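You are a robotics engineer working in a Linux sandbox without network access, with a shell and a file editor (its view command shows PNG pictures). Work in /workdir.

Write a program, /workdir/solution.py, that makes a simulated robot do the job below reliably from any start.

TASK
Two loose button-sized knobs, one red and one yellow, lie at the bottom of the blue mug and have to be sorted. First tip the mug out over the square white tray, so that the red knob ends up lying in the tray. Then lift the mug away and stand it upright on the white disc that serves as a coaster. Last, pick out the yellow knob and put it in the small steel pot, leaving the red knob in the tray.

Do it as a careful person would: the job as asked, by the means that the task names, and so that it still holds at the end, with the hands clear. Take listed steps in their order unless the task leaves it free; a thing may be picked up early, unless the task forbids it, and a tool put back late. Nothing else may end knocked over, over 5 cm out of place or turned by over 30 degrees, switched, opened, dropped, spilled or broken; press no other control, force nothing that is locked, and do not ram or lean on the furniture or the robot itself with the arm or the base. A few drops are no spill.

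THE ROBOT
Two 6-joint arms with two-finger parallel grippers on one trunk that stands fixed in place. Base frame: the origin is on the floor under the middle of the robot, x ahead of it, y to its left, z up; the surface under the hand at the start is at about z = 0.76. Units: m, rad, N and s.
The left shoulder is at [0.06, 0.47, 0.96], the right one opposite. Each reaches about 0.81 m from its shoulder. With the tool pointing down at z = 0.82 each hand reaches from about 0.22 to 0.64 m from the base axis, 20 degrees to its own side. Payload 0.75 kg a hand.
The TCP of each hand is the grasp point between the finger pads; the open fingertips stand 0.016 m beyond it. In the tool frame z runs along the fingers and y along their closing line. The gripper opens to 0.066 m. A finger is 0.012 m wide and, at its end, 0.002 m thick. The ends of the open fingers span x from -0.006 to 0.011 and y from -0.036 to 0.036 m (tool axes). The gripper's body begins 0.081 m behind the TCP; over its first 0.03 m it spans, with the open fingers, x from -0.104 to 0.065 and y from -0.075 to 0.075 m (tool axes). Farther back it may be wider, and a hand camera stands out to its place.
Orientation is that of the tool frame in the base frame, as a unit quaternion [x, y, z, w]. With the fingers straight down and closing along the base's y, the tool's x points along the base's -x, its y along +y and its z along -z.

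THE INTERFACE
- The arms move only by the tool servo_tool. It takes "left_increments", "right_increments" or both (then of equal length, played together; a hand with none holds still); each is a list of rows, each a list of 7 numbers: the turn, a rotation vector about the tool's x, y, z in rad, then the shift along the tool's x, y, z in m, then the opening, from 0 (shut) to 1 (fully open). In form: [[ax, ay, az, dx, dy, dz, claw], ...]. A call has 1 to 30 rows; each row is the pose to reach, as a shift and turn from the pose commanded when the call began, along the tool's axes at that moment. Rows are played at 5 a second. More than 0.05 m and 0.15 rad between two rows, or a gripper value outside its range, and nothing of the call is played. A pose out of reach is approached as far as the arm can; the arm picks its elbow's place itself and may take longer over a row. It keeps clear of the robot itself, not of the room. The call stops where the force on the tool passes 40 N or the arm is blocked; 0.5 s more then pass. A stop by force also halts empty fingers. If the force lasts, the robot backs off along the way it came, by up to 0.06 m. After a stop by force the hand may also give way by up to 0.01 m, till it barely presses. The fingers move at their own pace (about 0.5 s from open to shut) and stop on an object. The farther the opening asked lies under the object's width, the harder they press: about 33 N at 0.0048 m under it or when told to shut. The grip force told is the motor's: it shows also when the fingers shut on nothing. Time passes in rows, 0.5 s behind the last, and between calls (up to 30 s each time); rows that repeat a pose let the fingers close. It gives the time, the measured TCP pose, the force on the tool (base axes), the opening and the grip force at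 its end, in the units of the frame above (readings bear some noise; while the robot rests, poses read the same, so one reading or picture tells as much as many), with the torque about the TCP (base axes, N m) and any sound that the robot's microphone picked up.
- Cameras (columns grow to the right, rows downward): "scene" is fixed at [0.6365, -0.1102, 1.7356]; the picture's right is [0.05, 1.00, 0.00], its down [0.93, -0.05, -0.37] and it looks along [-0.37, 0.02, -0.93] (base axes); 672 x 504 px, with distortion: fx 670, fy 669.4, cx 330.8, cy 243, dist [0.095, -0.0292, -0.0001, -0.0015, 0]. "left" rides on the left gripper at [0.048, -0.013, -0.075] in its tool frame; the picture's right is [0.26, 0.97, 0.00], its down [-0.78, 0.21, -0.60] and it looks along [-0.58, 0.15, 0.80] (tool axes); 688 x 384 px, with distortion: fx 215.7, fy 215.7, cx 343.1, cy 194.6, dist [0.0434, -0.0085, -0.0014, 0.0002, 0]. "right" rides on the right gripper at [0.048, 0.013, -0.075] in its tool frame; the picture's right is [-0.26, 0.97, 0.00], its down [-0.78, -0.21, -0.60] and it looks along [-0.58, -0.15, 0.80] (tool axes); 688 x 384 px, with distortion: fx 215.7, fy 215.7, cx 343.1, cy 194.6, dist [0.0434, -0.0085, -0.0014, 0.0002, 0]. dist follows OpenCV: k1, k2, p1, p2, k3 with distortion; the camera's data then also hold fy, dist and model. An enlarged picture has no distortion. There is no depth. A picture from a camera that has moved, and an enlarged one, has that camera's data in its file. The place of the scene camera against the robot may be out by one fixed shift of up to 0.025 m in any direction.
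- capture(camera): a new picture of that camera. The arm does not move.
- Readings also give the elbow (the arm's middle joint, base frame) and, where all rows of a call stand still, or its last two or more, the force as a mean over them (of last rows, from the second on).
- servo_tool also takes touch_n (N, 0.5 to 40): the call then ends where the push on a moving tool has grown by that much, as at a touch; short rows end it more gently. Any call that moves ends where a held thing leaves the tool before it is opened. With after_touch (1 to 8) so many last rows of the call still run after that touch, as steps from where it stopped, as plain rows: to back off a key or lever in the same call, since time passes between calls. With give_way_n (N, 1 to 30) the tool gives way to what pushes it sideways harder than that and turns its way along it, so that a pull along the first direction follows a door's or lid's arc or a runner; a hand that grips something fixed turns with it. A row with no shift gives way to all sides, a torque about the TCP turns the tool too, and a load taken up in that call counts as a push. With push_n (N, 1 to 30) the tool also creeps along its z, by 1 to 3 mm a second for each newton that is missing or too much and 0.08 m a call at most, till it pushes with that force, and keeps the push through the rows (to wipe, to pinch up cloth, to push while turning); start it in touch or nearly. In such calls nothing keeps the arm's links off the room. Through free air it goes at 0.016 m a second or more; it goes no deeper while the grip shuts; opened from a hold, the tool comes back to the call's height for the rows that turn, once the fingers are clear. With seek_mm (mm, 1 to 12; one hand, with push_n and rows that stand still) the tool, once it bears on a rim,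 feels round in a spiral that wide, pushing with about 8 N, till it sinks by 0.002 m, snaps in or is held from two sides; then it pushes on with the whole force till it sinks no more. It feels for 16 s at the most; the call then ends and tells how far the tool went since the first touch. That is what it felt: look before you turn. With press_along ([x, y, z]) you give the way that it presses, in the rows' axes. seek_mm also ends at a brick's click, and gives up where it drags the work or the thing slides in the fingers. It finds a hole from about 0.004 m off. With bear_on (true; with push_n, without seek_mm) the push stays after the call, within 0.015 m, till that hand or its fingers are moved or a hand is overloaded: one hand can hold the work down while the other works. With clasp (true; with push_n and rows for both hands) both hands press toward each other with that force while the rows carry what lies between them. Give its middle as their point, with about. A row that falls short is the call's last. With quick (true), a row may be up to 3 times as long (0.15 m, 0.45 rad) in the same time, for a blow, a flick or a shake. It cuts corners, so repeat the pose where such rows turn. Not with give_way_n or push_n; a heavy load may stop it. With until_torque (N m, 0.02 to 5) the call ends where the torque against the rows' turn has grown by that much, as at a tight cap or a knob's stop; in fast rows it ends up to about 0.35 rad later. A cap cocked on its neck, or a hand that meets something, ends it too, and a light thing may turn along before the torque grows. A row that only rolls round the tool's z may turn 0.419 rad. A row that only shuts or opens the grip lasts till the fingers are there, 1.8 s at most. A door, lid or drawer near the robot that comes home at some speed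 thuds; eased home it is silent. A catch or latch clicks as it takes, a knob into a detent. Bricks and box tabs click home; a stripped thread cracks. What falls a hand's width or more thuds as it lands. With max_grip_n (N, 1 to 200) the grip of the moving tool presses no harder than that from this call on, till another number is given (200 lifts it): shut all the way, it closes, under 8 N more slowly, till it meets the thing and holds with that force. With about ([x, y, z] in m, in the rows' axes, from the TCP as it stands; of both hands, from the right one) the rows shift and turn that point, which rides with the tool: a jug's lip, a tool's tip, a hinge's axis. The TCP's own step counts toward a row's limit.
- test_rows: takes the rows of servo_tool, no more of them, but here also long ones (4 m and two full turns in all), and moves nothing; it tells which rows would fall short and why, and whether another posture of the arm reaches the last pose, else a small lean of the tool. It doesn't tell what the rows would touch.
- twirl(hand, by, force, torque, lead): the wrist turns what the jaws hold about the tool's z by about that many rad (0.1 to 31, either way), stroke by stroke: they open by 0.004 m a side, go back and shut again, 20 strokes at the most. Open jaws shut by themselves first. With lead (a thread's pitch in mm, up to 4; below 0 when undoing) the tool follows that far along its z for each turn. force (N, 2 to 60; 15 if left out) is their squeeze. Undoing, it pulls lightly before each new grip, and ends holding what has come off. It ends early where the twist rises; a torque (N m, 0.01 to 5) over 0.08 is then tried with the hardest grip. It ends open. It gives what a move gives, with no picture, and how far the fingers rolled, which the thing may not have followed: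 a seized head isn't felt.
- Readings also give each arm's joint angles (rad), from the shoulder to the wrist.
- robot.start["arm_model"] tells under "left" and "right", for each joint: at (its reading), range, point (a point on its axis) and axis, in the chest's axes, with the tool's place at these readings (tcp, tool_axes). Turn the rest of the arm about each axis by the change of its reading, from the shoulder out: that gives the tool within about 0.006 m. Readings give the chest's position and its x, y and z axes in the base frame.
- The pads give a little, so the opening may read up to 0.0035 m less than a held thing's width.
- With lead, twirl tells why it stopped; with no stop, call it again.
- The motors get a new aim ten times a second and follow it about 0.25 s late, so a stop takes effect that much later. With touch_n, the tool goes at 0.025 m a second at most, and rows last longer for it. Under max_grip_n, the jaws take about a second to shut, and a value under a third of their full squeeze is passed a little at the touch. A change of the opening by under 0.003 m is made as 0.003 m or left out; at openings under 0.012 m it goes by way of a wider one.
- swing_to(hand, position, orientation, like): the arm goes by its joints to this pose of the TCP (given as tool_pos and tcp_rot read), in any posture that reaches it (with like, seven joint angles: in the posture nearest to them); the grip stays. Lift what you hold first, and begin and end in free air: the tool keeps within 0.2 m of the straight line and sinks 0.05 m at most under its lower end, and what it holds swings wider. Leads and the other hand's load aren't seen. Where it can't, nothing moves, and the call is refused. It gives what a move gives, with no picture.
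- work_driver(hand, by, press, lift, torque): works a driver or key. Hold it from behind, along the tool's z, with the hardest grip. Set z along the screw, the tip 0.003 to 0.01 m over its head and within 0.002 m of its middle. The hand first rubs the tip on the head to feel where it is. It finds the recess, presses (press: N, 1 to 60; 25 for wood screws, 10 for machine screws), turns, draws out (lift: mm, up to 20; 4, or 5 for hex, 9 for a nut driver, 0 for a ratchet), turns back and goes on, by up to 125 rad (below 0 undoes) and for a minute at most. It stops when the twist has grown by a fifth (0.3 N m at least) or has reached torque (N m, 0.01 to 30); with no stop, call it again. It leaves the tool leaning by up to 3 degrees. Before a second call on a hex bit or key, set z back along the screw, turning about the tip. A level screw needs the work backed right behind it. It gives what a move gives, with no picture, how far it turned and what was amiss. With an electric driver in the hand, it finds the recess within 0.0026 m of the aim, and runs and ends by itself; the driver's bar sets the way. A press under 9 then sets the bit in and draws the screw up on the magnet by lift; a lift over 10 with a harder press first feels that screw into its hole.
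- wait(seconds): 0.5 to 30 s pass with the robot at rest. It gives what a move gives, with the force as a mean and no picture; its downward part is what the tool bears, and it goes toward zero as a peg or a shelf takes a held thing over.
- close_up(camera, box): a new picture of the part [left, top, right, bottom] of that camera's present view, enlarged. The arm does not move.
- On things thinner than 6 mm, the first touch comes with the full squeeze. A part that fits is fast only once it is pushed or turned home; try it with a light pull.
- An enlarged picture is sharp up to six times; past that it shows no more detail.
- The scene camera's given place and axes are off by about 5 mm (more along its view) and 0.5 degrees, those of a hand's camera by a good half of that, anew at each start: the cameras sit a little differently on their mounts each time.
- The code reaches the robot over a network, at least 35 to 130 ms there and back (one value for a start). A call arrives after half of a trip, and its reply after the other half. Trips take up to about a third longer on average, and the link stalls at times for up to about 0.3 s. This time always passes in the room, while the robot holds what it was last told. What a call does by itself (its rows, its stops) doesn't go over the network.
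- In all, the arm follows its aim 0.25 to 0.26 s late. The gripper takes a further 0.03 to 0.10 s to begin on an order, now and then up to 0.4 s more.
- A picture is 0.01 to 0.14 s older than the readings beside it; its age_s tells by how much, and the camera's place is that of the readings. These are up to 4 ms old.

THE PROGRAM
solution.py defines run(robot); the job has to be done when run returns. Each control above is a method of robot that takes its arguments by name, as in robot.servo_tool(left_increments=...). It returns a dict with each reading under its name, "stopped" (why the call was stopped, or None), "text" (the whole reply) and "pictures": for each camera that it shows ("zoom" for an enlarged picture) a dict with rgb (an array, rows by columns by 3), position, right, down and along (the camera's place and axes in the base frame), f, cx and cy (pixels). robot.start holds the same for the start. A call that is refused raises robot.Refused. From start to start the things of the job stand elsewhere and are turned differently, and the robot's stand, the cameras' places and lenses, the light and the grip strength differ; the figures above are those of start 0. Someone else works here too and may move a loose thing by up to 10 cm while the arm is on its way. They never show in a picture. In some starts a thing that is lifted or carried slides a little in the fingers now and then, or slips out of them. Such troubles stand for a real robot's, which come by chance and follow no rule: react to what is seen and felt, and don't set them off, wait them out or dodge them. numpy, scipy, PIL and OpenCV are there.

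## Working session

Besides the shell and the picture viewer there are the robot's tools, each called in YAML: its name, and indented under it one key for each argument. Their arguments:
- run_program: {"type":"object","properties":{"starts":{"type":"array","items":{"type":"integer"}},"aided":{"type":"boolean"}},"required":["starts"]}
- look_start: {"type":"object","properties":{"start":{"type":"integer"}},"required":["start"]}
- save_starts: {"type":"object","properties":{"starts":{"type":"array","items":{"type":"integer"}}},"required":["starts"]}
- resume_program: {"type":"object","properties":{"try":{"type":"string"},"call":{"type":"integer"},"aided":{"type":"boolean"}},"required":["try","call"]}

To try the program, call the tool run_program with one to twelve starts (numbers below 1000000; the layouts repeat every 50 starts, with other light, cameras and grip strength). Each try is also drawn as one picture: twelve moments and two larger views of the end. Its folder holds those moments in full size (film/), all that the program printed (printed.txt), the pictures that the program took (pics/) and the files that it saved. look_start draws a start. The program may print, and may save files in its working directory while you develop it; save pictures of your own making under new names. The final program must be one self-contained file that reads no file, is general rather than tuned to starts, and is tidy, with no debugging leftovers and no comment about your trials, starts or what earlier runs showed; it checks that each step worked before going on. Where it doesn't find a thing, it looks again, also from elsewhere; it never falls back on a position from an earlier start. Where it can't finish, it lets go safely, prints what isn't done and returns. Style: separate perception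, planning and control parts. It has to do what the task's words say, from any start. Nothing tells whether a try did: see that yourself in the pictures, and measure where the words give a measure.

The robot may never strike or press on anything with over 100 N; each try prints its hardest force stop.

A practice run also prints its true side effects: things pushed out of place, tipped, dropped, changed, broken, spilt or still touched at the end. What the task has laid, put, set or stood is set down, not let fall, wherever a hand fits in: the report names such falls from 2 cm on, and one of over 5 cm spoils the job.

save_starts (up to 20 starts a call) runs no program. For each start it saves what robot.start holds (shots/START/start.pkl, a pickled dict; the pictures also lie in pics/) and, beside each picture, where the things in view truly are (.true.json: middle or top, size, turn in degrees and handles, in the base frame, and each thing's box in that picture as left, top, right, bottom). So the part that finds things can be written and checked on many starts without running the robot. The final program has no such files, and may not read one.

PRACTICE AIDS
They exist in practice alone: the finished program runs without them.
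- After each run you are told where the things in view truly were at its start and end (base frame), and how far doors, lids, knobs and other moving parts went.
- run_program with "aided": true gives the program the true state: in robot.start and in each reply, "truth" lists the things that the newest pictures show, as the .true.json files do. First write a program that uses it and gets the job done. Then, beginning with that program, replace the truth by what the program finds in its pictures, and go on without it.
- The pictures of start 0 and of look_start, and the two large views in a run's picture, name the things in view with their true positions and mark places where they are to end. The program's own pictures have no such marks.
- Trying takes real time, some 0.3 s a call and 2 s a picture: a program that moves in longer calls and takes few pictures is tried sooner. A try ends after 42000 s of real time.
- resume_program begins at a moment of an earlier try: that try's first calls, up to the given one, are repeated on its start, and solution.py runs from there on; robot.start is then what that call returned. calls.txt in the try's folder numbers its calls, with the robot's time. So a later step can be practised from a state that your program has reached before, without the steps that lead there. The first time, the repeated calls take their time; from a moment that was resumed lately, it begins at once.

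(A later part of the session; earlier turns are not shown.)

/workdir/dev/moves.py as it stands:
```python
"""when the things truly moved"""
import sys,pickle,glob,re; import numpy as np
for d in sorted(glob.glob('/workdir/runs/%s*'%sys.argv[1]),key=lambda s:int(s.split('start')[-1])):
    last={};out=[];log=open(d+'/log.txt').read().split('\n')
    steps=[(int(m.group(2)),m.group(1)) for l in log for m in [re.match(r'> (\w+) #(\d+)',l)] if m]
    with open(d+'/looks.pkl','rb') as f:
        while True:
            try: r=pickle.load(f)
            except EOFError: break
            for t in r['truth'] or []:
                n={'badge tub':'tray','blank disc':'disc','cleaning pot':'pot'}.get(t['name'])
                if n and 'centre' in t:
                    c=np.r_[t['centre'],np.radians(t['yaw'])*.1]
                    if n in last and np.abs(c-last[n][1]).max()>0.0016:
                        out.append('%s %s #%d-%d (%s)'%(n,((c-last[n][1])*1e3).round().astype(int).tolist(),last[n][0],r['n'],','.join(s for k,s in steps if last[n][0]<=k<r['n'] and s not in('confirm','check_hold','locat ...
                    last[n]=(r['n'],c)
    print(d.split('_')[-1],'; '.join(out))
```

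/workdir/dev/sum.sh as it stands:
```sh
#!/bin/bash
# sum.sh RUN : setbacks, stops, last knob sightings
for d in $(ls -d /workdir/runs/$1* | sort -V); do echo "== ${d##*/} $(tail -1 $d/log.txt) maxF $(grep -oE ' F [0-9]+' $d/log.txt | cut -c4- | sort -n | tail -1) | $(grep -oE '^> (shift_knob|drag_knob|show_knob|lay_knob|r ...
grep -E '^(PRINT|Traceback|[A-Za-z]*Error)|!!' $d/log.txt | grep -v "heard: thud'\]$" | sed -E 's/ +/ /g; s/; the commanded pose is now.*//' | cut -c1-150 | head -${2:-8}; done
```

run_program:
  starts: [65,69,102,103,104,105]
  aided: true

```text
start 65: the program ran to its end; ended at 491 s after 311 calls; force stops 0; side effects: none; picture: runs/033_start65/film.png
truly, at the start (base frame, m): mug middle [0.389, -0.319, 0.807], turned -1.0 degrees; badge tub middle [0.334, -0.1, 0.775], turned 7.0 degrees; spare knob middle [0.36, -0.319, 0.775], turned -1.0 degrees; badge tub top [0.334, -0.1, 0.763], turned 7.0 degrees; blank disc middle [0.43, 0.17, 0.761], turned -90.0 degrees; spare knob middle [0.382, -0.319, 0.775], turned -1.0 degrees; cleaning pot middle [0.306, 0.27, 0.803], turned 106.0 degrees; mixer sixth channel fader middle [0.554, -0.285, 0.829], slid to 0.0 (shut 0.0, open 0.066); mixer fifth channel fader middle [0.554, -0.231, 0.829], slid to 0.0 (shut 0.0, open 0.066); cassette recorder stop key middle [0.53, 0.093, 0.819], slid to -0.0 (shut 0.0, open 0.003); cassette recorder forward key middle [0.53, 0.124, 0.819], slid to -0.0 (shut 0.0, open 0.003); mixer fourth channel fader middle [0.554, -0.177, 0.829], slid to 0.0 (shut 0.0, open 0.066); cassette recorder rewind key middle [0.53, 0.155, 0.819], slid to -0.0 (shut 0.0, open 0.003); mixer second channel fader middle [0.554, -0.069, 0.829],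 slid to 0.0 (shut 0.0, open 0.066); cassette recorder play key middle [0.53, 0.186, 0.819], slid to -0.0 (shut 0.0, open 0.003); mixer third channel fader middle [0.554, -0.123, 0.829], slid to 0.0 (shut 0.0, open 0.066)
truly, at the end (base frame, m): mug middle [0.438, 0.181, 0.809], turned 76.0 degrees; badge tub middle [0.335, -0.099, 0.775], turned 8.0 degrees; spare knob middle [0.344, -0.007, 0.773], turned 133.0 degrees; badge tub top [0.335, -0.099, 0.763], turned 8.0 degrees; blank disc middle [0.432, 0.17, 0.761], turned -90.0 degrees; spare knob middle [0.288, 0.253, 0.772], turned 170.0 degrees; cleaning pot middle [0.307, 0.269, 0.803], turned 106.0 degrees
truly, parts that move: mixer sixth channel fader slides from 0 (shut) to 66 (open) mm: 0 at the start, 0 to 0 on the way, 0 at the end; mixer fifth channel fader slides from 0 (shut) to 66 (open) mm: 0 at the start, 0 to 0 on the way, 0 at the end; cassette recorder stop key slides from 0 (shut) to 3 (open) mm: -0 at the start, -0 to -0 on the way, -0 at the end; cassette recorder forward key slides from 0 (shut) to 3 (open) mm: -0 at the start, -0 to -0 on the way, -0 at the end; mixer fourth channel fader slides from 0 (shut) to 66 (open) mm: 0 at the start, 0 to 0 on the way, 0 at the end; cassette recorder rewind key slides from 0 (shut) to 3 (open) mm: -0 at the start, -0 to -0 on the way, -0 at the end; mixer second channel fader slides from 0 (shut) to 66 (open) mm: 0 at the start, 0 to 0 on the way, 0 at the end; cassette recorder play key slides from 0 (shut) to 3 (open) mm: -0 at the start, -0 to -0 on the way, -0 at the end

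start 69: the program ran to its end; ended at 338 s after 210 calls; force stops 0; side effects: sonic pot was pushed out of place; picture: runs/033_start69/film.png
truly, at the start (base frame, m): mug middle [0.467, -0.365, 0.807], turned -90.0 degrees; badge tub middle [0.37, -0.04, 0.775], turned -90.0 degrees; badge tub top [0.37, -0.04, 0.763], turned -90.0 degrees; blank disc middle [0.423, 0.221, 0.761], turned 87.0 degrees; spare knob middle [0.467, -0.358, 0.775], turned -90.0 degrees; cleaning pot middle [0.293, 0.214, 0.803], turned 172.0 degrees; cassette recorder stop key middle [0.53, 0.093, 0.819], slid to -0.0 (shut 0.0, open 0.003); cassette recorder forward key middle [0.53, 0.124, 0.819], slid to -0.0 (shut 0.0, open 0.003); cassette recorder rewind key middle [0.53, 0.155, 0.819], slid to -0.0 (shut 0.0, open 0.003); mixer second channel fader middle [0.554, -0.069, 0.829], slid to 0.0 (shut 0.0, open 0.066); cassette recorder play key middle [0.53, 0.186, 0.819], slid to -0.0 (shut 0.0, open 0.003); cassette recorder level knob middle [0.583, 0.099, 0.825], turned to 135.0 degrees (shut 0.0, open 270.0); mixer first channel fader middle [0.587, -0.015, 0.829], slid to 0.033 (shut 0.0, open 0.066); cassette recorder record key middle [0.53, 0.217, 0.819], slid to -0.0 (shut 0.0, open 0.003); mixer third channel fader middle [0.554, -0.123, 0.829], slid to 0.0 (shut 0.0, open 0.066); mixer fourth channel fader middle [0.554, -0.177, 0.829], slid to 0.0 (shut 0.0, open 0.066)
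truly, at the end (base frame, m): mug middle [0.431, 0.23, 0.809], turned 71.0 degrees; badge tub middle [0.37, -0.04, 0.775], turned -90.0 degrees; spare knob middle [0.336, -0.015, 0.773], turned -130.0 degrees; badge tub top [0.37, -0.04, 0.763], turned -90.0 degrees; blank disc middle [0.423, 0.219, 0.761], turned 87.0 degrees; spare knob middle [0.244, 0.292, 0.772], turned 70.0 degrees; cleaning pot middle [0.236, 0.308, 0.803], turned 148.0 degrees
truly, parts that move: cassette recorder stop key slides from 0 (shut) to 3 (open) mm: -0 at the start, -0 to -0 on the way, -0 at the end; cassette recorder forward key slides from 0 (shut) to 3 (open) mm: -0 at the start, -0 to -0 on the way, -0 at the end; cassette recorder rewind key slides from 0 (shut) to 3 (open) mm: -0 at the start, -0 to -0 on the way, -0 at the end; mixer second channel fader slides from 0 (shut) to 66 (open) mm: 0 at the start, 0 to 0 on the way, 0 at the end; cassette recorder play key slides from 0 (shut) to 3 (open) mm: -0 at the start, -0 to -0 on the way, -0 at the end; cassette recorder level knob turns from 0 (shut) to 270 (open) degrees: 135 at the start, 135 to 135 on the way, 135 at the end; mixer first channel fader slides from 0 (shut) to 66 (open) mm: 33 at the start, 33 to 33 on the way, 33 at the end; cassette recorder record key slides from 0 (shut) to 3 (open) mm: -0 at the start, -0 to -0 on the way, -0 at the end

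start 102: the program ran to its end; ended at 436 s after 286 calls; force stops 0; side effects: none; picture: runs/033_start102/film.png
truly, at the start (base frame, m): mug middle [0.338, -0.292, 0.807], turned 69.0 degrees; badge tub middle [0.37, -0.09, 0.775], turned -90.0 degrees; spare knob middle [0.328, -0.319, 0.775], turned 69.0 degrees; badge tub top [0.37, -0.09, 0.763], turned -90.0 degrees; blank disc middle [0.43, 0.12, 0.761], turned -90.0 degrees; spare knob middle [0.336, -0.299, 0.775], turned 69.0 degrees; cleaning pot middle [0.331, 0.274, 0.803], turned 168.0 degrees; cassette recorder stop key middle [0.53, 0.043, 0.819], slid to -0.0 (shut 0.0, open 0.003); cassette recorder forward key middle [0.53, 0.074, 0.819], slid to -0.0 (shut 0.0, open 0.003); cassette recorder rewind key middle [0.53, 0.105, 0.819], slid to -0.0 (shut 0.0, open 0.003); cassette recorder play key middle [0.53, 0.136, 0.819], slid to -0.0 (shut 0.0, open 0.003); cassette recorder record key middle [0.53, 0.167, 0.819], slid to -0.0 (shut 0.0, open 0.003); cassette recorder level knob middle [0.583, 0.049, 0.825], turned to 135.0 degrees (shut 0.0, open 270.0); mixer second channel fader middle [0.554, -0.119, 0.829], slid to 0.0 (shut 0.0, open 0.066); mixer first channel fader middle [0.587, -0.065, 0.829], slid to 0.033 (shut 0.0, open 0.066); mixer third channel fader middle [0.554, -0.173, 0.829], slid to 0.0 (shut 0.0, open 0.066)
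truly, at the end (base frame, m): mug middle [0.438, 0.105, 0.809], turned -55.0 degrees; badge tub middle [0.37, -0.09, 0.775], turned -90.0 degrees; spare knob middle [0.311, -0.084, 0.772], turned -88.0 degrees; badge tub top [0.37, -0.09, 0.763], turned -90.0 degrees; blank disc middle [0.43, 0.119, 0.761], turned -90.0 degrees; spare knob middle [0.322, 0.272, 0.772], turned -31.0 degrees; cleaning pot middle [0.331, 0.274, 0.803], turned 168.0 degrees
truly, parts that move: cassette recorder stop key slides from 0 (shut) to 3 (open) mm: -0 at the start, -0 to -0 on the way, -0 at the end; cassette recorder forward key slides from 0 (shut) to 3 (open) mm: -0 at the start, -0 to -0 on the way, -0 at the end; cassette recorder rewind key slides from 0 (shut) to 3 (open) mm: -0 at the start, -0 to -0 on the way, -0 at the end; cassette recorder play key slides from 0 (shut) to 3 (open) mm: -0 at the start, -0 to -0 on the way, -0 at the end; cassette recorder record key slides from 0 (shut) to 3 (open) mm: -0 at the start, -0 to -0 on the way, -0 at the end; cassette recorder level knob turns from 0 (shut) to 270 (open) degrees: 135 at the start, 135 to 135 on the way, 135 at the end; mixer second channel fader slides from 0 (shut) to 66 (open) mm: 0 at the start, 0 to 0 on the way, 0 at the end; mixer first channel fader slides from 0 (shut) to 66 (open) mm: 33 at the start, 33 to 33 on the way, 33 at the end

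start 103: the program ran to its end; ended at 299 s after 196 calls; force stops 0; side effects: none; picture: runs/033_start103/film.png
truly, at the start (base frame, m): mug middle [0.444, -0.315, 0.807], turned 145.0 degrees; badge tub middle [0.355, -0.048, 0.775], turned 87.0 degrees; spare knob middle [0.468, -0.331, 0.775], turned 145.0 degrees; badge tub top [0.355, -0.048, 0.763], turned 87.0 degrees; blank disc middle [0.43, 0.241, 0.761], turned -89.0 degrees; spare knob middle [0.45, -0.319, 0.775], turned 145.0 degrees; cleaning pot middle [0.273, 0.147, 0.803], turned -177.0 degrees; cassette recorder stop key middle [0.53, 0.093, 0.819], slid to -0.0 (shut 0.0, open 0.003); cassette recorder forward key middle [0.53, 0.124, 0.819], slid to -0.0 (shut 0.0, open 0.003); cassette recorder rewind key middle [0.53, 0.155, 0.819], slid to -0.0 (shut 0.0, open 0.003); mixer second channel fader middle [0.554, -0.069, 0.829], slid to 0.0 (shut 0.0, open 0.066); cassette recorder play key middle [0.53, 0.186, 0.819], slid to -0.0 (shut 0.0, open 0.003); mixer first channel fader middle [0.587, -0.015, 0.829], slid to 0.033 (shut 0.0, open 0.066); cassette recorder level knob middle [0.583, 0.099, 0.825], turned to 135.0 degrees (shut 0.0, open 270.0); mixer third channel fader middle [0.554, -0.123, 0.829], slid to 0.0 (shut 0.0, open 0.066); cassette recorder record key middle [0.53, 0.217, 0.819], slid to -0.0 (shut 0.0, open 0.003)
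truly, at the end (base frame, m): mug middle [0.434, 0.223, 0.809], turned -73.0 degrees; badge tub middle [0.355, -0.048, 0.775], turned 87.0 degrees; spare knob middle [0.274, -0.136, 0.773], turned -157.0 degrees; badge tub top [0.355, -0.048, 0.763], turned 87.0 degrees; blank disc middle [0.431, 0.24, 0.761], turned -89.0 degrees; spare knob middle [0.271, 0.149, 0.772], turned 163.0 degrees; cleaning pot middle [0.273, 0.147, 0.803], turned -177.0 degrees
truly, parts that move: cassette recorder stop key slides from 0 (shut) to 3 (open) mm: -0 at the start, -0 to -0 on the way, -0 at the end; cassette recorder forward key slides from 0 (shut) to 3 (open) mm: -0 at the start, -0 to -0 on the way, -0 at the end; cassette recorder rewind key slides from 0 (shut) to 3 (open) mm: -0 at the start, -0 to -0 on the way, -0 at the end; mixer second channel fader slides from 0 (shut) to 66 (open) mm: 0 at the start, 0 to 0 on the way, 0 at the end; cassette recorder play key slides from 0 (shut) to 3 (open) mm: -0 at the start, -0 to -0 on the way, -0 at the end; mixer first channel fader slides from 0 (shut) to 66 (open) mm: 33 at the start, 33 to 33 on the way, 33 at the end; cassette recorder level knob turns from 0 (shut) to 270 (open) degrees: 135 at the start, 135 to 135 on the way, 135 at the end; mixer third channel fader slides from 0 (shut) to 66 (open) mm: 0 at the start, 0 to 0 on the way, 0 at the end

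start 104: the program ran to its end; ended at 229 s after 143 calls; force stops 0; side effects: none; picture: runs/033_start104/film.png
truly, at the start (base frame, m): mug middle [0.367, -0.353, 0.807], turned -4.0 degrees; badge tub middle [0.351, -0.062, 0.775], turned -7.0 degrees; spare knob middle [0.338, -0.351, 0.775], turned -4.0 degrees; badge tub top [0.351, -0.062, 0.763], turned -7.0 degrees; blank disc middle [0.427, 0.21, 0.761], turned -90.0 degrees; spare knob middle [0.36, -0.353, 0.775], turned -4.0 degrees; cleaning pot middle [0.301, 0.151, 0.803], turned 86.0 degrees; mixer sixth channel fader middle [0.554, -0.285, 0.829], slid to 0.0 (shut 0.0, open 0.066); mixer fifth channel fader middle [0.554, -0.231, 0.829], slid to 0.0 (shut 0.0, open 0.066); mixer fourth channel fader middle [0.554, -0.177, 0.829], slid to 0.0 (shut 0.0, open 0.066); mixer third channel fader middle [0.554, -0.123, 0.829], slid to 0.0 (shut 0.0, open 0.066); cassette recorder stop key middle [0.53, 0.093, 0.819], slid to -0.0 (shut 0.0, open 0.003); cassette recorder forward key middle [0.53, 0.124, 0.819], slid to -0.0 (shut 0.0, open 0.003); mixer main fader middle [0.62, -0.368, 0.829], slid to 0.066 (shut 0.0, open 0.066); mixer second channel fader middle [0.554, -0.069, 0.829], slid to 0.0 (shut 0.0, open 0.066); cassette recorder rewind key middle [0.53, 0.155, 0.819], slid to -0.0 (shut 0.0, open 0.003)
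truly, at the end (base frame, m): mug middle [0.416, 0.212, 0.809], turned 134.0 degrees; badge tub middle [0.35, -0.063, 0.775], turned -7.0 degrees; spare knob middle [0.381, -0.004, 0.773], turned 135.0 degrees; badge tub top [0.35, -0.063, 0.763], turned -7.0 degrees; blank disc middle [0.427, 0.209, 0.761], turned -90.0 degrees; spare knob middle [0.285, 0.153, 0.772], turned -2.0 degrees; cleaning pot middle [0.301, 0.151, 0.803], turned 86.0 degrees
truly, parts that move: mixer sixth channel fader slides from 0 (shut) to 66 (open) mm: 0 at the start, 0 to 0 on the way, 0 at the end; mixer fifth channel fader slides from 0 (shut) to 66 (open) mm: 0 at the start, 0 to 0 on the way, 0 at the end; mixer fourth channel fader slides from 0 (shut) to 66 (open) mm: 0 at the start, 0 to 0 on the way, 0 at the end; mixer third channel fader slides from 0 (shut) to 66 (open) mm: 0 at the start, 0 to 0 on the way, 0 at the end; cassette recorder stop key slides from 0 (shut) to 3 (open) mm: -0 at the start, -0 to -0 on the way, -0 at the end; cassette recorder forward key slides from 0 (shut) to 3 (open) mm: -0 at the start, -0 to -0 on the way, -0 at the end; mixer main fader slides from 0 (shut) to 66 (open) mm: 66 at the start, 66 to 66 on the way, 66 at the end; mixer second channel fader slides from 0 (shut) to 66 (open) mm: 0 at the start, 0 to 0 on the way, 0 at the end

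start 105: the program ran to its end; ended at 373 s after 251 calls; force stops 0; side effects: none; picture: runs/033_start105/film.png
truly, at the start (base frame, m): mug middle [0.334, -0.342, 0.807], turned -79.0 degrees; badge tub middle [0.377, -0.121, 0.775], turned -3.0 degrees; spare knob middle [0.328, -0.313, 0.775], turned -79.0 degrees; badge tub top [0.377, -0.121, 0.763], turned -3.0 degrees; blank disc middle [0.415, 0.156, 0.761], turned 5.0 degrees; spare knob middle [0.332, -0.335, 0.775], turned -79.0 degrees; cleaning pot middle [0.273, 0.186, 0.803], turned 5.0 degrees; cassette recorder stop key middle [0.53, 0.043, 0.819], slid to -0.0 (shut 0.0, open 0.003); cassette recorder forward key middle [0.53, 0.074, 0.819], slid to -0.0 (shut 0.0, open 0.003); cassette recorder rewind key middle [0.53, 0.105, 0.819], slid to -0.0 (shut 0.0, open 0.003); cassette recorder play key middle [0.53, 0.136, 0.819], slid to -0.0 (shut 0.0, open 0.003); mixer sixth channel fader middle [0.554, -0.335, 0.829], slid to 0.0 (shut 0.0, open 0.066); cassette recorder record key middle [0.53, 0.167, 0.819], slid to -0.0 (shut 0.0, open 0.003); cassette recorder level knob middle [0.583, 0.049, 0.825], turned to 135.0 degrees (shut 0.0, open 270.0); mixer fifth channel fader middle [0.554, -0.281, 0.829], slid to 0.0 (shut 0.0, open 0.066); mixer first channel fader middle [0.587, -0.065, 0.829], slid to 0.033 (shut 0.0, open 0.066)
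truly, at the end (base frame, m): mug middle [0.417, 0.167, 0.809], turned 77.0 degrees; badge tub middle [0.377, -0.121, 0.775], turned -3.0 degrees; spare knob middle [0.42, -0.121, 0.772], turned 59.0 degrees; badge tub top [0.377, -0.121, 0.763], turned -3.0 degrees; blank disc middle [0.415, 0.156, 0.761], turned 5.0 degrees; spare knob middle [0.297, 0.199, 0.772], turned 19.0 degrees; cleaning pot middle [0.273, 0.186, 0.803], turned 5.0 degrees
truly, parts that move: cassette recorder stop key slides from 0 (shut) to 3 (open) mm: -0 at the start, -0 to -0 on the way, -0 at the end; cassette recorder forward key slides from 0 (shut) to 3 (open) mm: -0 at the start, -0 to -0 on the way, -0 at the end; cassette recorder rewind key slides from 0 (shut) to 3 (open) mm: -0 at the start, -0 to -0 on the way, -0 at the end; cassette recorder play key slides from 0 (shut) to 3 (open) mm: -0 at the start, -0 to -0 on the way, -0 at the end; mixer sixth channel fader slides from 0 (shut) to 66 (open) mm: 0 at the start, 0 to 0 on the way, 0 at the end; cassette recorder record key slides from 0 (shut) to 3 (open) mm: -0 at the start, -0 to -0 on the way, -0 at the end; cassette recorder level knob turns from 0 (shut) to 270 (open) degrees: 135 at the start, 135 to 135 on the way, 135 at the end; mixer fifth channel fader slides from 0 (shut) to 66 (open) mm: 0 at the start, 0 to 0 on the way, 0 at the end
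```

```bash
cd /workdir && dev/sum.sh 033 8; grep -hE 'DROP|fingers #|held colour' runs/033*/log.txt | cut -c1-90
```

```text
== 033_start65 END #311 t=491 maxF 35 | 
PRINT #115 t=192 Trying again: the knob slipped from the fingers.
PRINT #203 t=327 Trying again: the fingers missed the knob.
== 033_start69 END #210 t=338 maxF 35 | 
PRINT #108 t=186 Trying again: the knob slipped from the fingers.
== 033_start102 END #286 t=436 maxF 34 | 
PRINT #107 t=189 Trying again: the knob slipped from the fingers.
PRINT #182 t=292 Trying again: the knob can't be pinched.
== 033_start103 END #196 t=299 maxF 33 | shift_knob lay_knob 
PRINT #115 t=194 Trying again: the knob slipped from the fingers.
== 033_start104 END #143 t=229 maxF 33 | 
 !! #33 t=57.8 stopped in row 23 (right hand): the held thing left the tool
PRINT #33 t=58 Trying again: the mug slipped from the fingers.
PRINT #128 t=210 Trying again: the knob slipped from the fingers.
== 033_start105 END #251 t=373 maxF 36 | ask_for_new_grip 
PRINT #76 t=114 Trying again: the mug needs a new grip.
PRINT #149 t=238 Trying again: the knob slipped from the fingers.
   fingers #14 left True [-0.3 -0.3  4.4 -1.  -4.2 -0.5]
   fingers #18 right True [ 0.3 -3.   1.4 -4.9 -1.4  4.9]
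   DROP knob at [0.337 0.19  0.875]
   fingers #14 left True [-0.6 -1.3  0.   1.7  2.2 -2.9]
   fingers #18 right True [-0.4  1.5 -1.   5.9  2.3 -2.9]
   DROP knob at [0.284 0.087 0.878]
   fingers #14 left True [-1.   0.3  1.5 -1.7  1.2  4.6]
   fingers #18 right True [ 0.4 -1.1  2.  -1.1  1.1 -1.5]
   DROP knob at [0.306 0.113 0.884]
   fingers #14 left False [-0.4 -0.2 -0.2 -0.9  0.2  0.2]
   fingers #17 left False [-0.4 -0.2 -0.2 -0.9  0.2  0.1]
   fingers #20 left False [-0.4 -0.2 -0.2 -0.9  0.2  0.1]
   fingers #24 right True [-1.3 -1.8  3.9  2.1  1.4 -7.5]
   DROP knob at [0.279 0.023 0.847]
   fingers #14 left True [-0.6 -2.6  1.5 -3.2 -0.6  2. ]
   fingers #18 right True [-3.7 -0.6  5.2 -1.2  1.5  3.6]
   DROP knob at [0.346 0.151 0.862]
   fingers #14 left True [ 1.9 -2.6 -4.9  0.7  2.8 -1. ]
   fingers #18 right True [-1.1  1.7  3.1  4.  -1.9 -1.5]
   DROP knob at [0.315 0.12  0.862]
```

```bash
cd /workdir; python3 dev/moves.py 033_start69 2>&1 | head -30
```

```text
start69 disc [0, -2, 0, 0] #74-83 (leave_mug); pot [-57, 94, 0, -42] #184-186 ()
```

View /workdir/runs/033_start69/film.png

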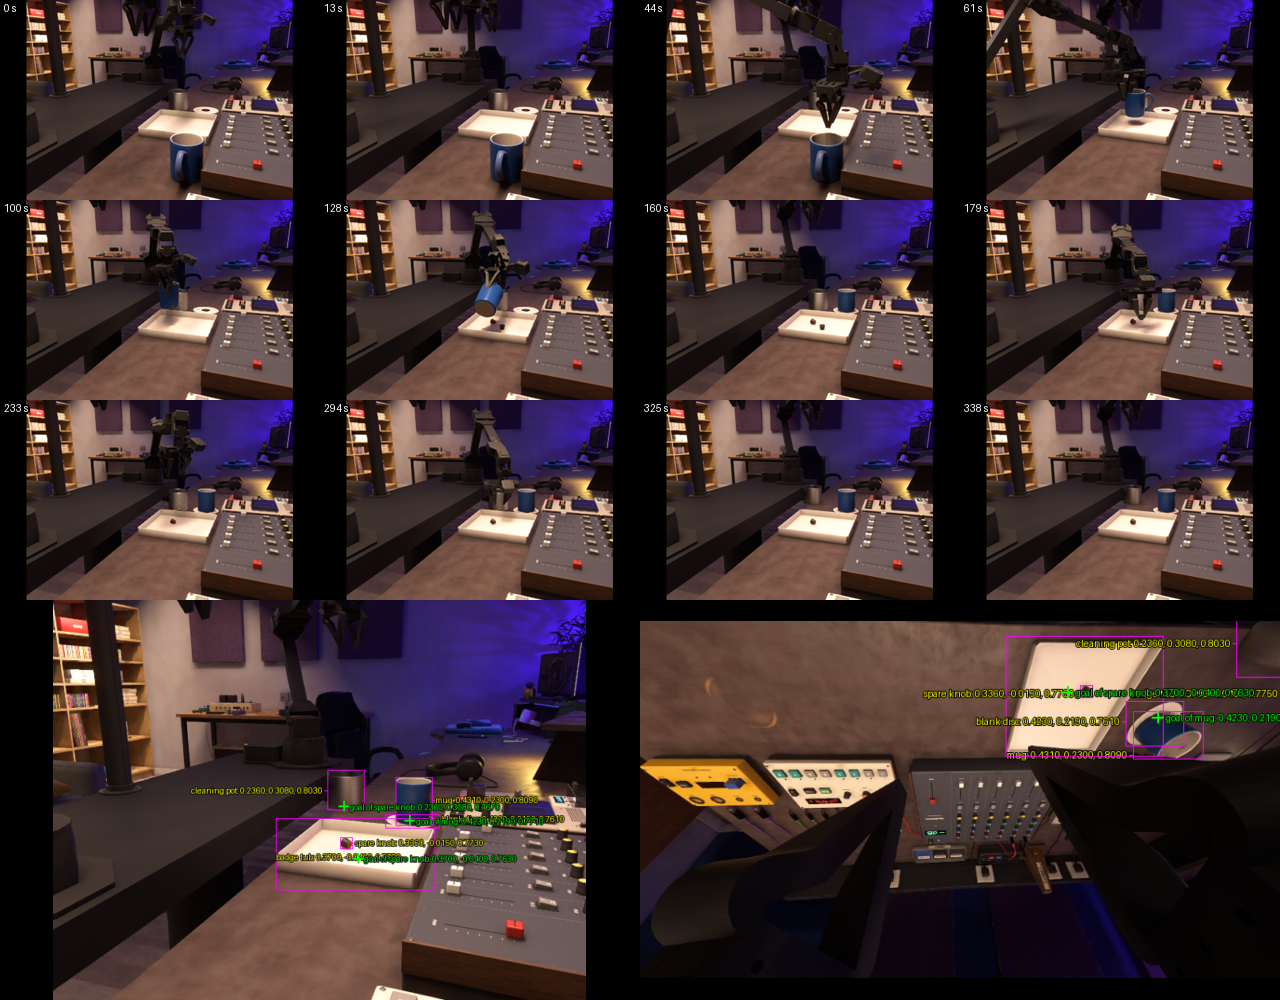

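```bash
cd /workdir && wc -l dev/src/*.py && cat dev/lg.sh && dev/lg.sh 033_start69 '#170' | head -70
```

```text
   171 dev/src/a_base.py
   808 dev/src/b_view.py
   398 dev/src/c_plan.py
   181 dev/src/d_control.py
   561 dev/src/e_job.py
  2119 total
#!/bin/bash
# lg.sh RUN [from line pattern] [to pattern] [width]
f=/workdir/runs/$1/log.txt; [ -f $f ] || f=$(ls -d /workdir/runs/$1*|head -1)/log.txt
sed -n "/${2:-.}/,/${3:-^END}/p" $f | sed -E 's/ +/ /g; s/ q \[[^]]*\]//; s/\| tray.*pot [-0-9. ]+//; s/; the commanded pose is now.*//; s/0\.([0-9]{3})/.\1/g' | cut -c1-${4:-170} | head -${5:-60}
 l follow #170 at [.316 .137 .823] err [ 2.6 -2.8 9.2] 1.2° w 33.6 F 6
 l settle x4 #174 at [.316 .137 .823] err [ 0.7 -1.2 0.8] 0.2° w 33.6 F 17
 look #175 left [] -> pot mug -6.9 4.1 88.7° | mug .431 .230 .809 t0 y71 | knob .336 -.015 .773 t97 y-130 | knob .316 .149 .768 t0 y71
 knobs #176 left -> [.309 .152 .768] t0 y241 | knob .336 -.015 .773 t97 y-130 | knob .316 .149 .768 t0 y71
 l follow #177 at [.315 .141 .808] err [-2. -1.9 3.1] 0.1° w 33.6 F 6
 l settle x1 #178 at [.315 .141 .808] err [-0.4 -0.7 0.7] 0.1° w 33.6 F 8
 l follow #179 at [.312 .147 .779] err [ 1.2 -0.5 -1.8] 0.2° w 33.6 F 7
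 l settle x1 #180 at [.312 .147 .779] err [-0. 1.1 -1.3] 0.2° w 33.6 F 16
 grip .000 -> .0175
 l follow #182 at [.315 0.14 .813] err [ 0.7 -0.1 -1. ] 0.2° w 17.5 F 10
 look #183 scene [] -> disc,mug,tray mug -7.4 4.7 88.7° | mug .431 .230 .809 t0 y71 | knob .336 -.015 .773 t97 y-130 | knob .322 .142 .802 t1 y71
> confirm #183 t=300.9 pot
 look #184 scene ['pot'] -> disc,mug,pot,tray mug -7.6 4.6 88.7° | mug .431 .230 .809 t0 y71 | knob .336 -.015 .773 t97 y-130 | knob .322 .142 .803 t1 y71
 l follow #185 at [.125 .351 .889] err [ 2.3 -1.8 -1.2] 0.5° w 17.5 F 14
 look #186 left ['pot'] -> mug -7.6 4.6 88.7° | mug .431 .230 .809 t0 y71 | knob .336 -.015 .773 t97 y-130 | knob .134 .349 .878 t13 y70
 look #187 scene ['pot'] -> disc,mug,pot,tray mug -7.4 4.8 88.7° | mug .431 .230 .809 t0 y71 | knob .336 -.015 .773 t97 y-130 | knob .134 .350 .878 t13 y70
 l follow #188 at [.232 .305 .889] err [ 1.6 -1.2 -0.4] 0.6° w 17.5 F 11
 look #189 left ['pot'] -> pot mug -7.6 4.9 88.7° | mug .431 .230 .809 t0 y71 | knob .336 -.015 .773 t97 y-130 | knob .240 .304 .879 t13 y70
> leave_in_pot #189 t=310.1 left
> release_knob #189 t=310.1 left
 l follow #190 at [0.23 0.31 .884] err [-0.8 -0.7 -3.2] 0.6° w 17.5 F 14
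 l settle x1 #191 at [0.23 0.31 .884] err [ 0.6 -0.5 -0.1] 0.3° w 17.5 F 11
 l follow #192 at [0.23 0.31 .809] err [ 2. -2.1 3. ] 0.6° w 17.5 F 8
 l settle x1 #193 at [0.23 0.31 .809] err [-0.6 0.3 0.2] 0.2° w 17.5 F 8
 grip .024 -> .0234
 grip .000 -> .0000
 l follow #196 at [0.23 0.31 .884] err [-1.8 1.9 -1.1] 0.8° w 0.0 F 11
> count_knobs #196 t=320.5
 l follow #197 at [0.23 0.32 1.17] err [ 0.5 3.5 -2.6] 0.9° w 66.1 F 16
> confirm #197 t=324.6 tray
 look #198 scene ['tray'] -> disc,mug,pot,tray mug -7.6 5.1 88.6° | mug .431 .230 .809 t0 y71 | knob .336 -.015 .773 t97 y-130 | knob .244 .292 .772 t0 y70
 look #199 right [] -> disc,tray mug -7.7 4.9 88.6° | mug .431 .230 .809 t0 y71 | knob .336 -.015 .773 t97 y-130 | knob .244 .292 .772 t0 y70
 knobs #200 right -> [ .329 -.012 .772] t96 y-33 | knob .336 -.015 .773 t97 y-130 | knob .244 .292 .772 t0 y70
 look #201 left [] -> disc,mug,pot,tray,turn mug -7.7 3.5 -0.9° | mug .431 .230 .809 t0 y71 | knob .336 -.015 .773 t97 y-130 | knob .244 .292 .772 t0 y70
 knobs #202 left -> [ .329 -0.01 .772] t96 y-3 | knob .336 -.015 .773 t97 y-130 | knob .244 .292 .772 t0 y70
 look #203 scene [] -> disc,mug,pot,tray mug -7.8 3.7 -0.9° | mug .431 .230 .809 t0 y71 | knob .336 -.015 .773 t97 y-130 | knob .244 .292 .772 t0 y70
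 knobs #204 scene -> [ .329 -.017 .772] t96 y-110 | knob .336 -.015 .773 t97 y-130 | knob .244 .292 .772 t0 y70
> holds_knob #204 t=324.6 pot
> locate #204 t=324.6 left pot
 l follow #205 at [.245 .294 1.018] err [-2. 3.1 -0.8] 1.0° w 66.1 F 8
 look #206 left ['pot'] -> disc,mug,pot,tray,turn mug -7.8 3.8 -0.9° | mug .431 .230 .809 t0 y71 | knob .336 -.015 .773 t97 y-130 | knob .244 .292 .772 t0 y70
 l follow #207 at [.246 .293 .918] err [-0.2 2.3 0.4] 1.0° w 66.1 F 8
 look #208 left [] -> disc,mug,tray,turn mug -7.7 3.8 -0.8° | mug .431 .230 .809 t0 y71 | knob .336 -.015 .773 t97 y-130 | knob .244 .292 .772 t0 y70
 knobs #209 left -> [.236 .294 .775] t0 y231 | knob .336 -.015 .773 t97 y-130 | knob .244 .292 .772 t0 y70
 l follow #210 at [0.23 0.32 1.17] err [ 0.7 2.6 -1.4] 0.8° w 66.1 F 9
END #210 t=338
```

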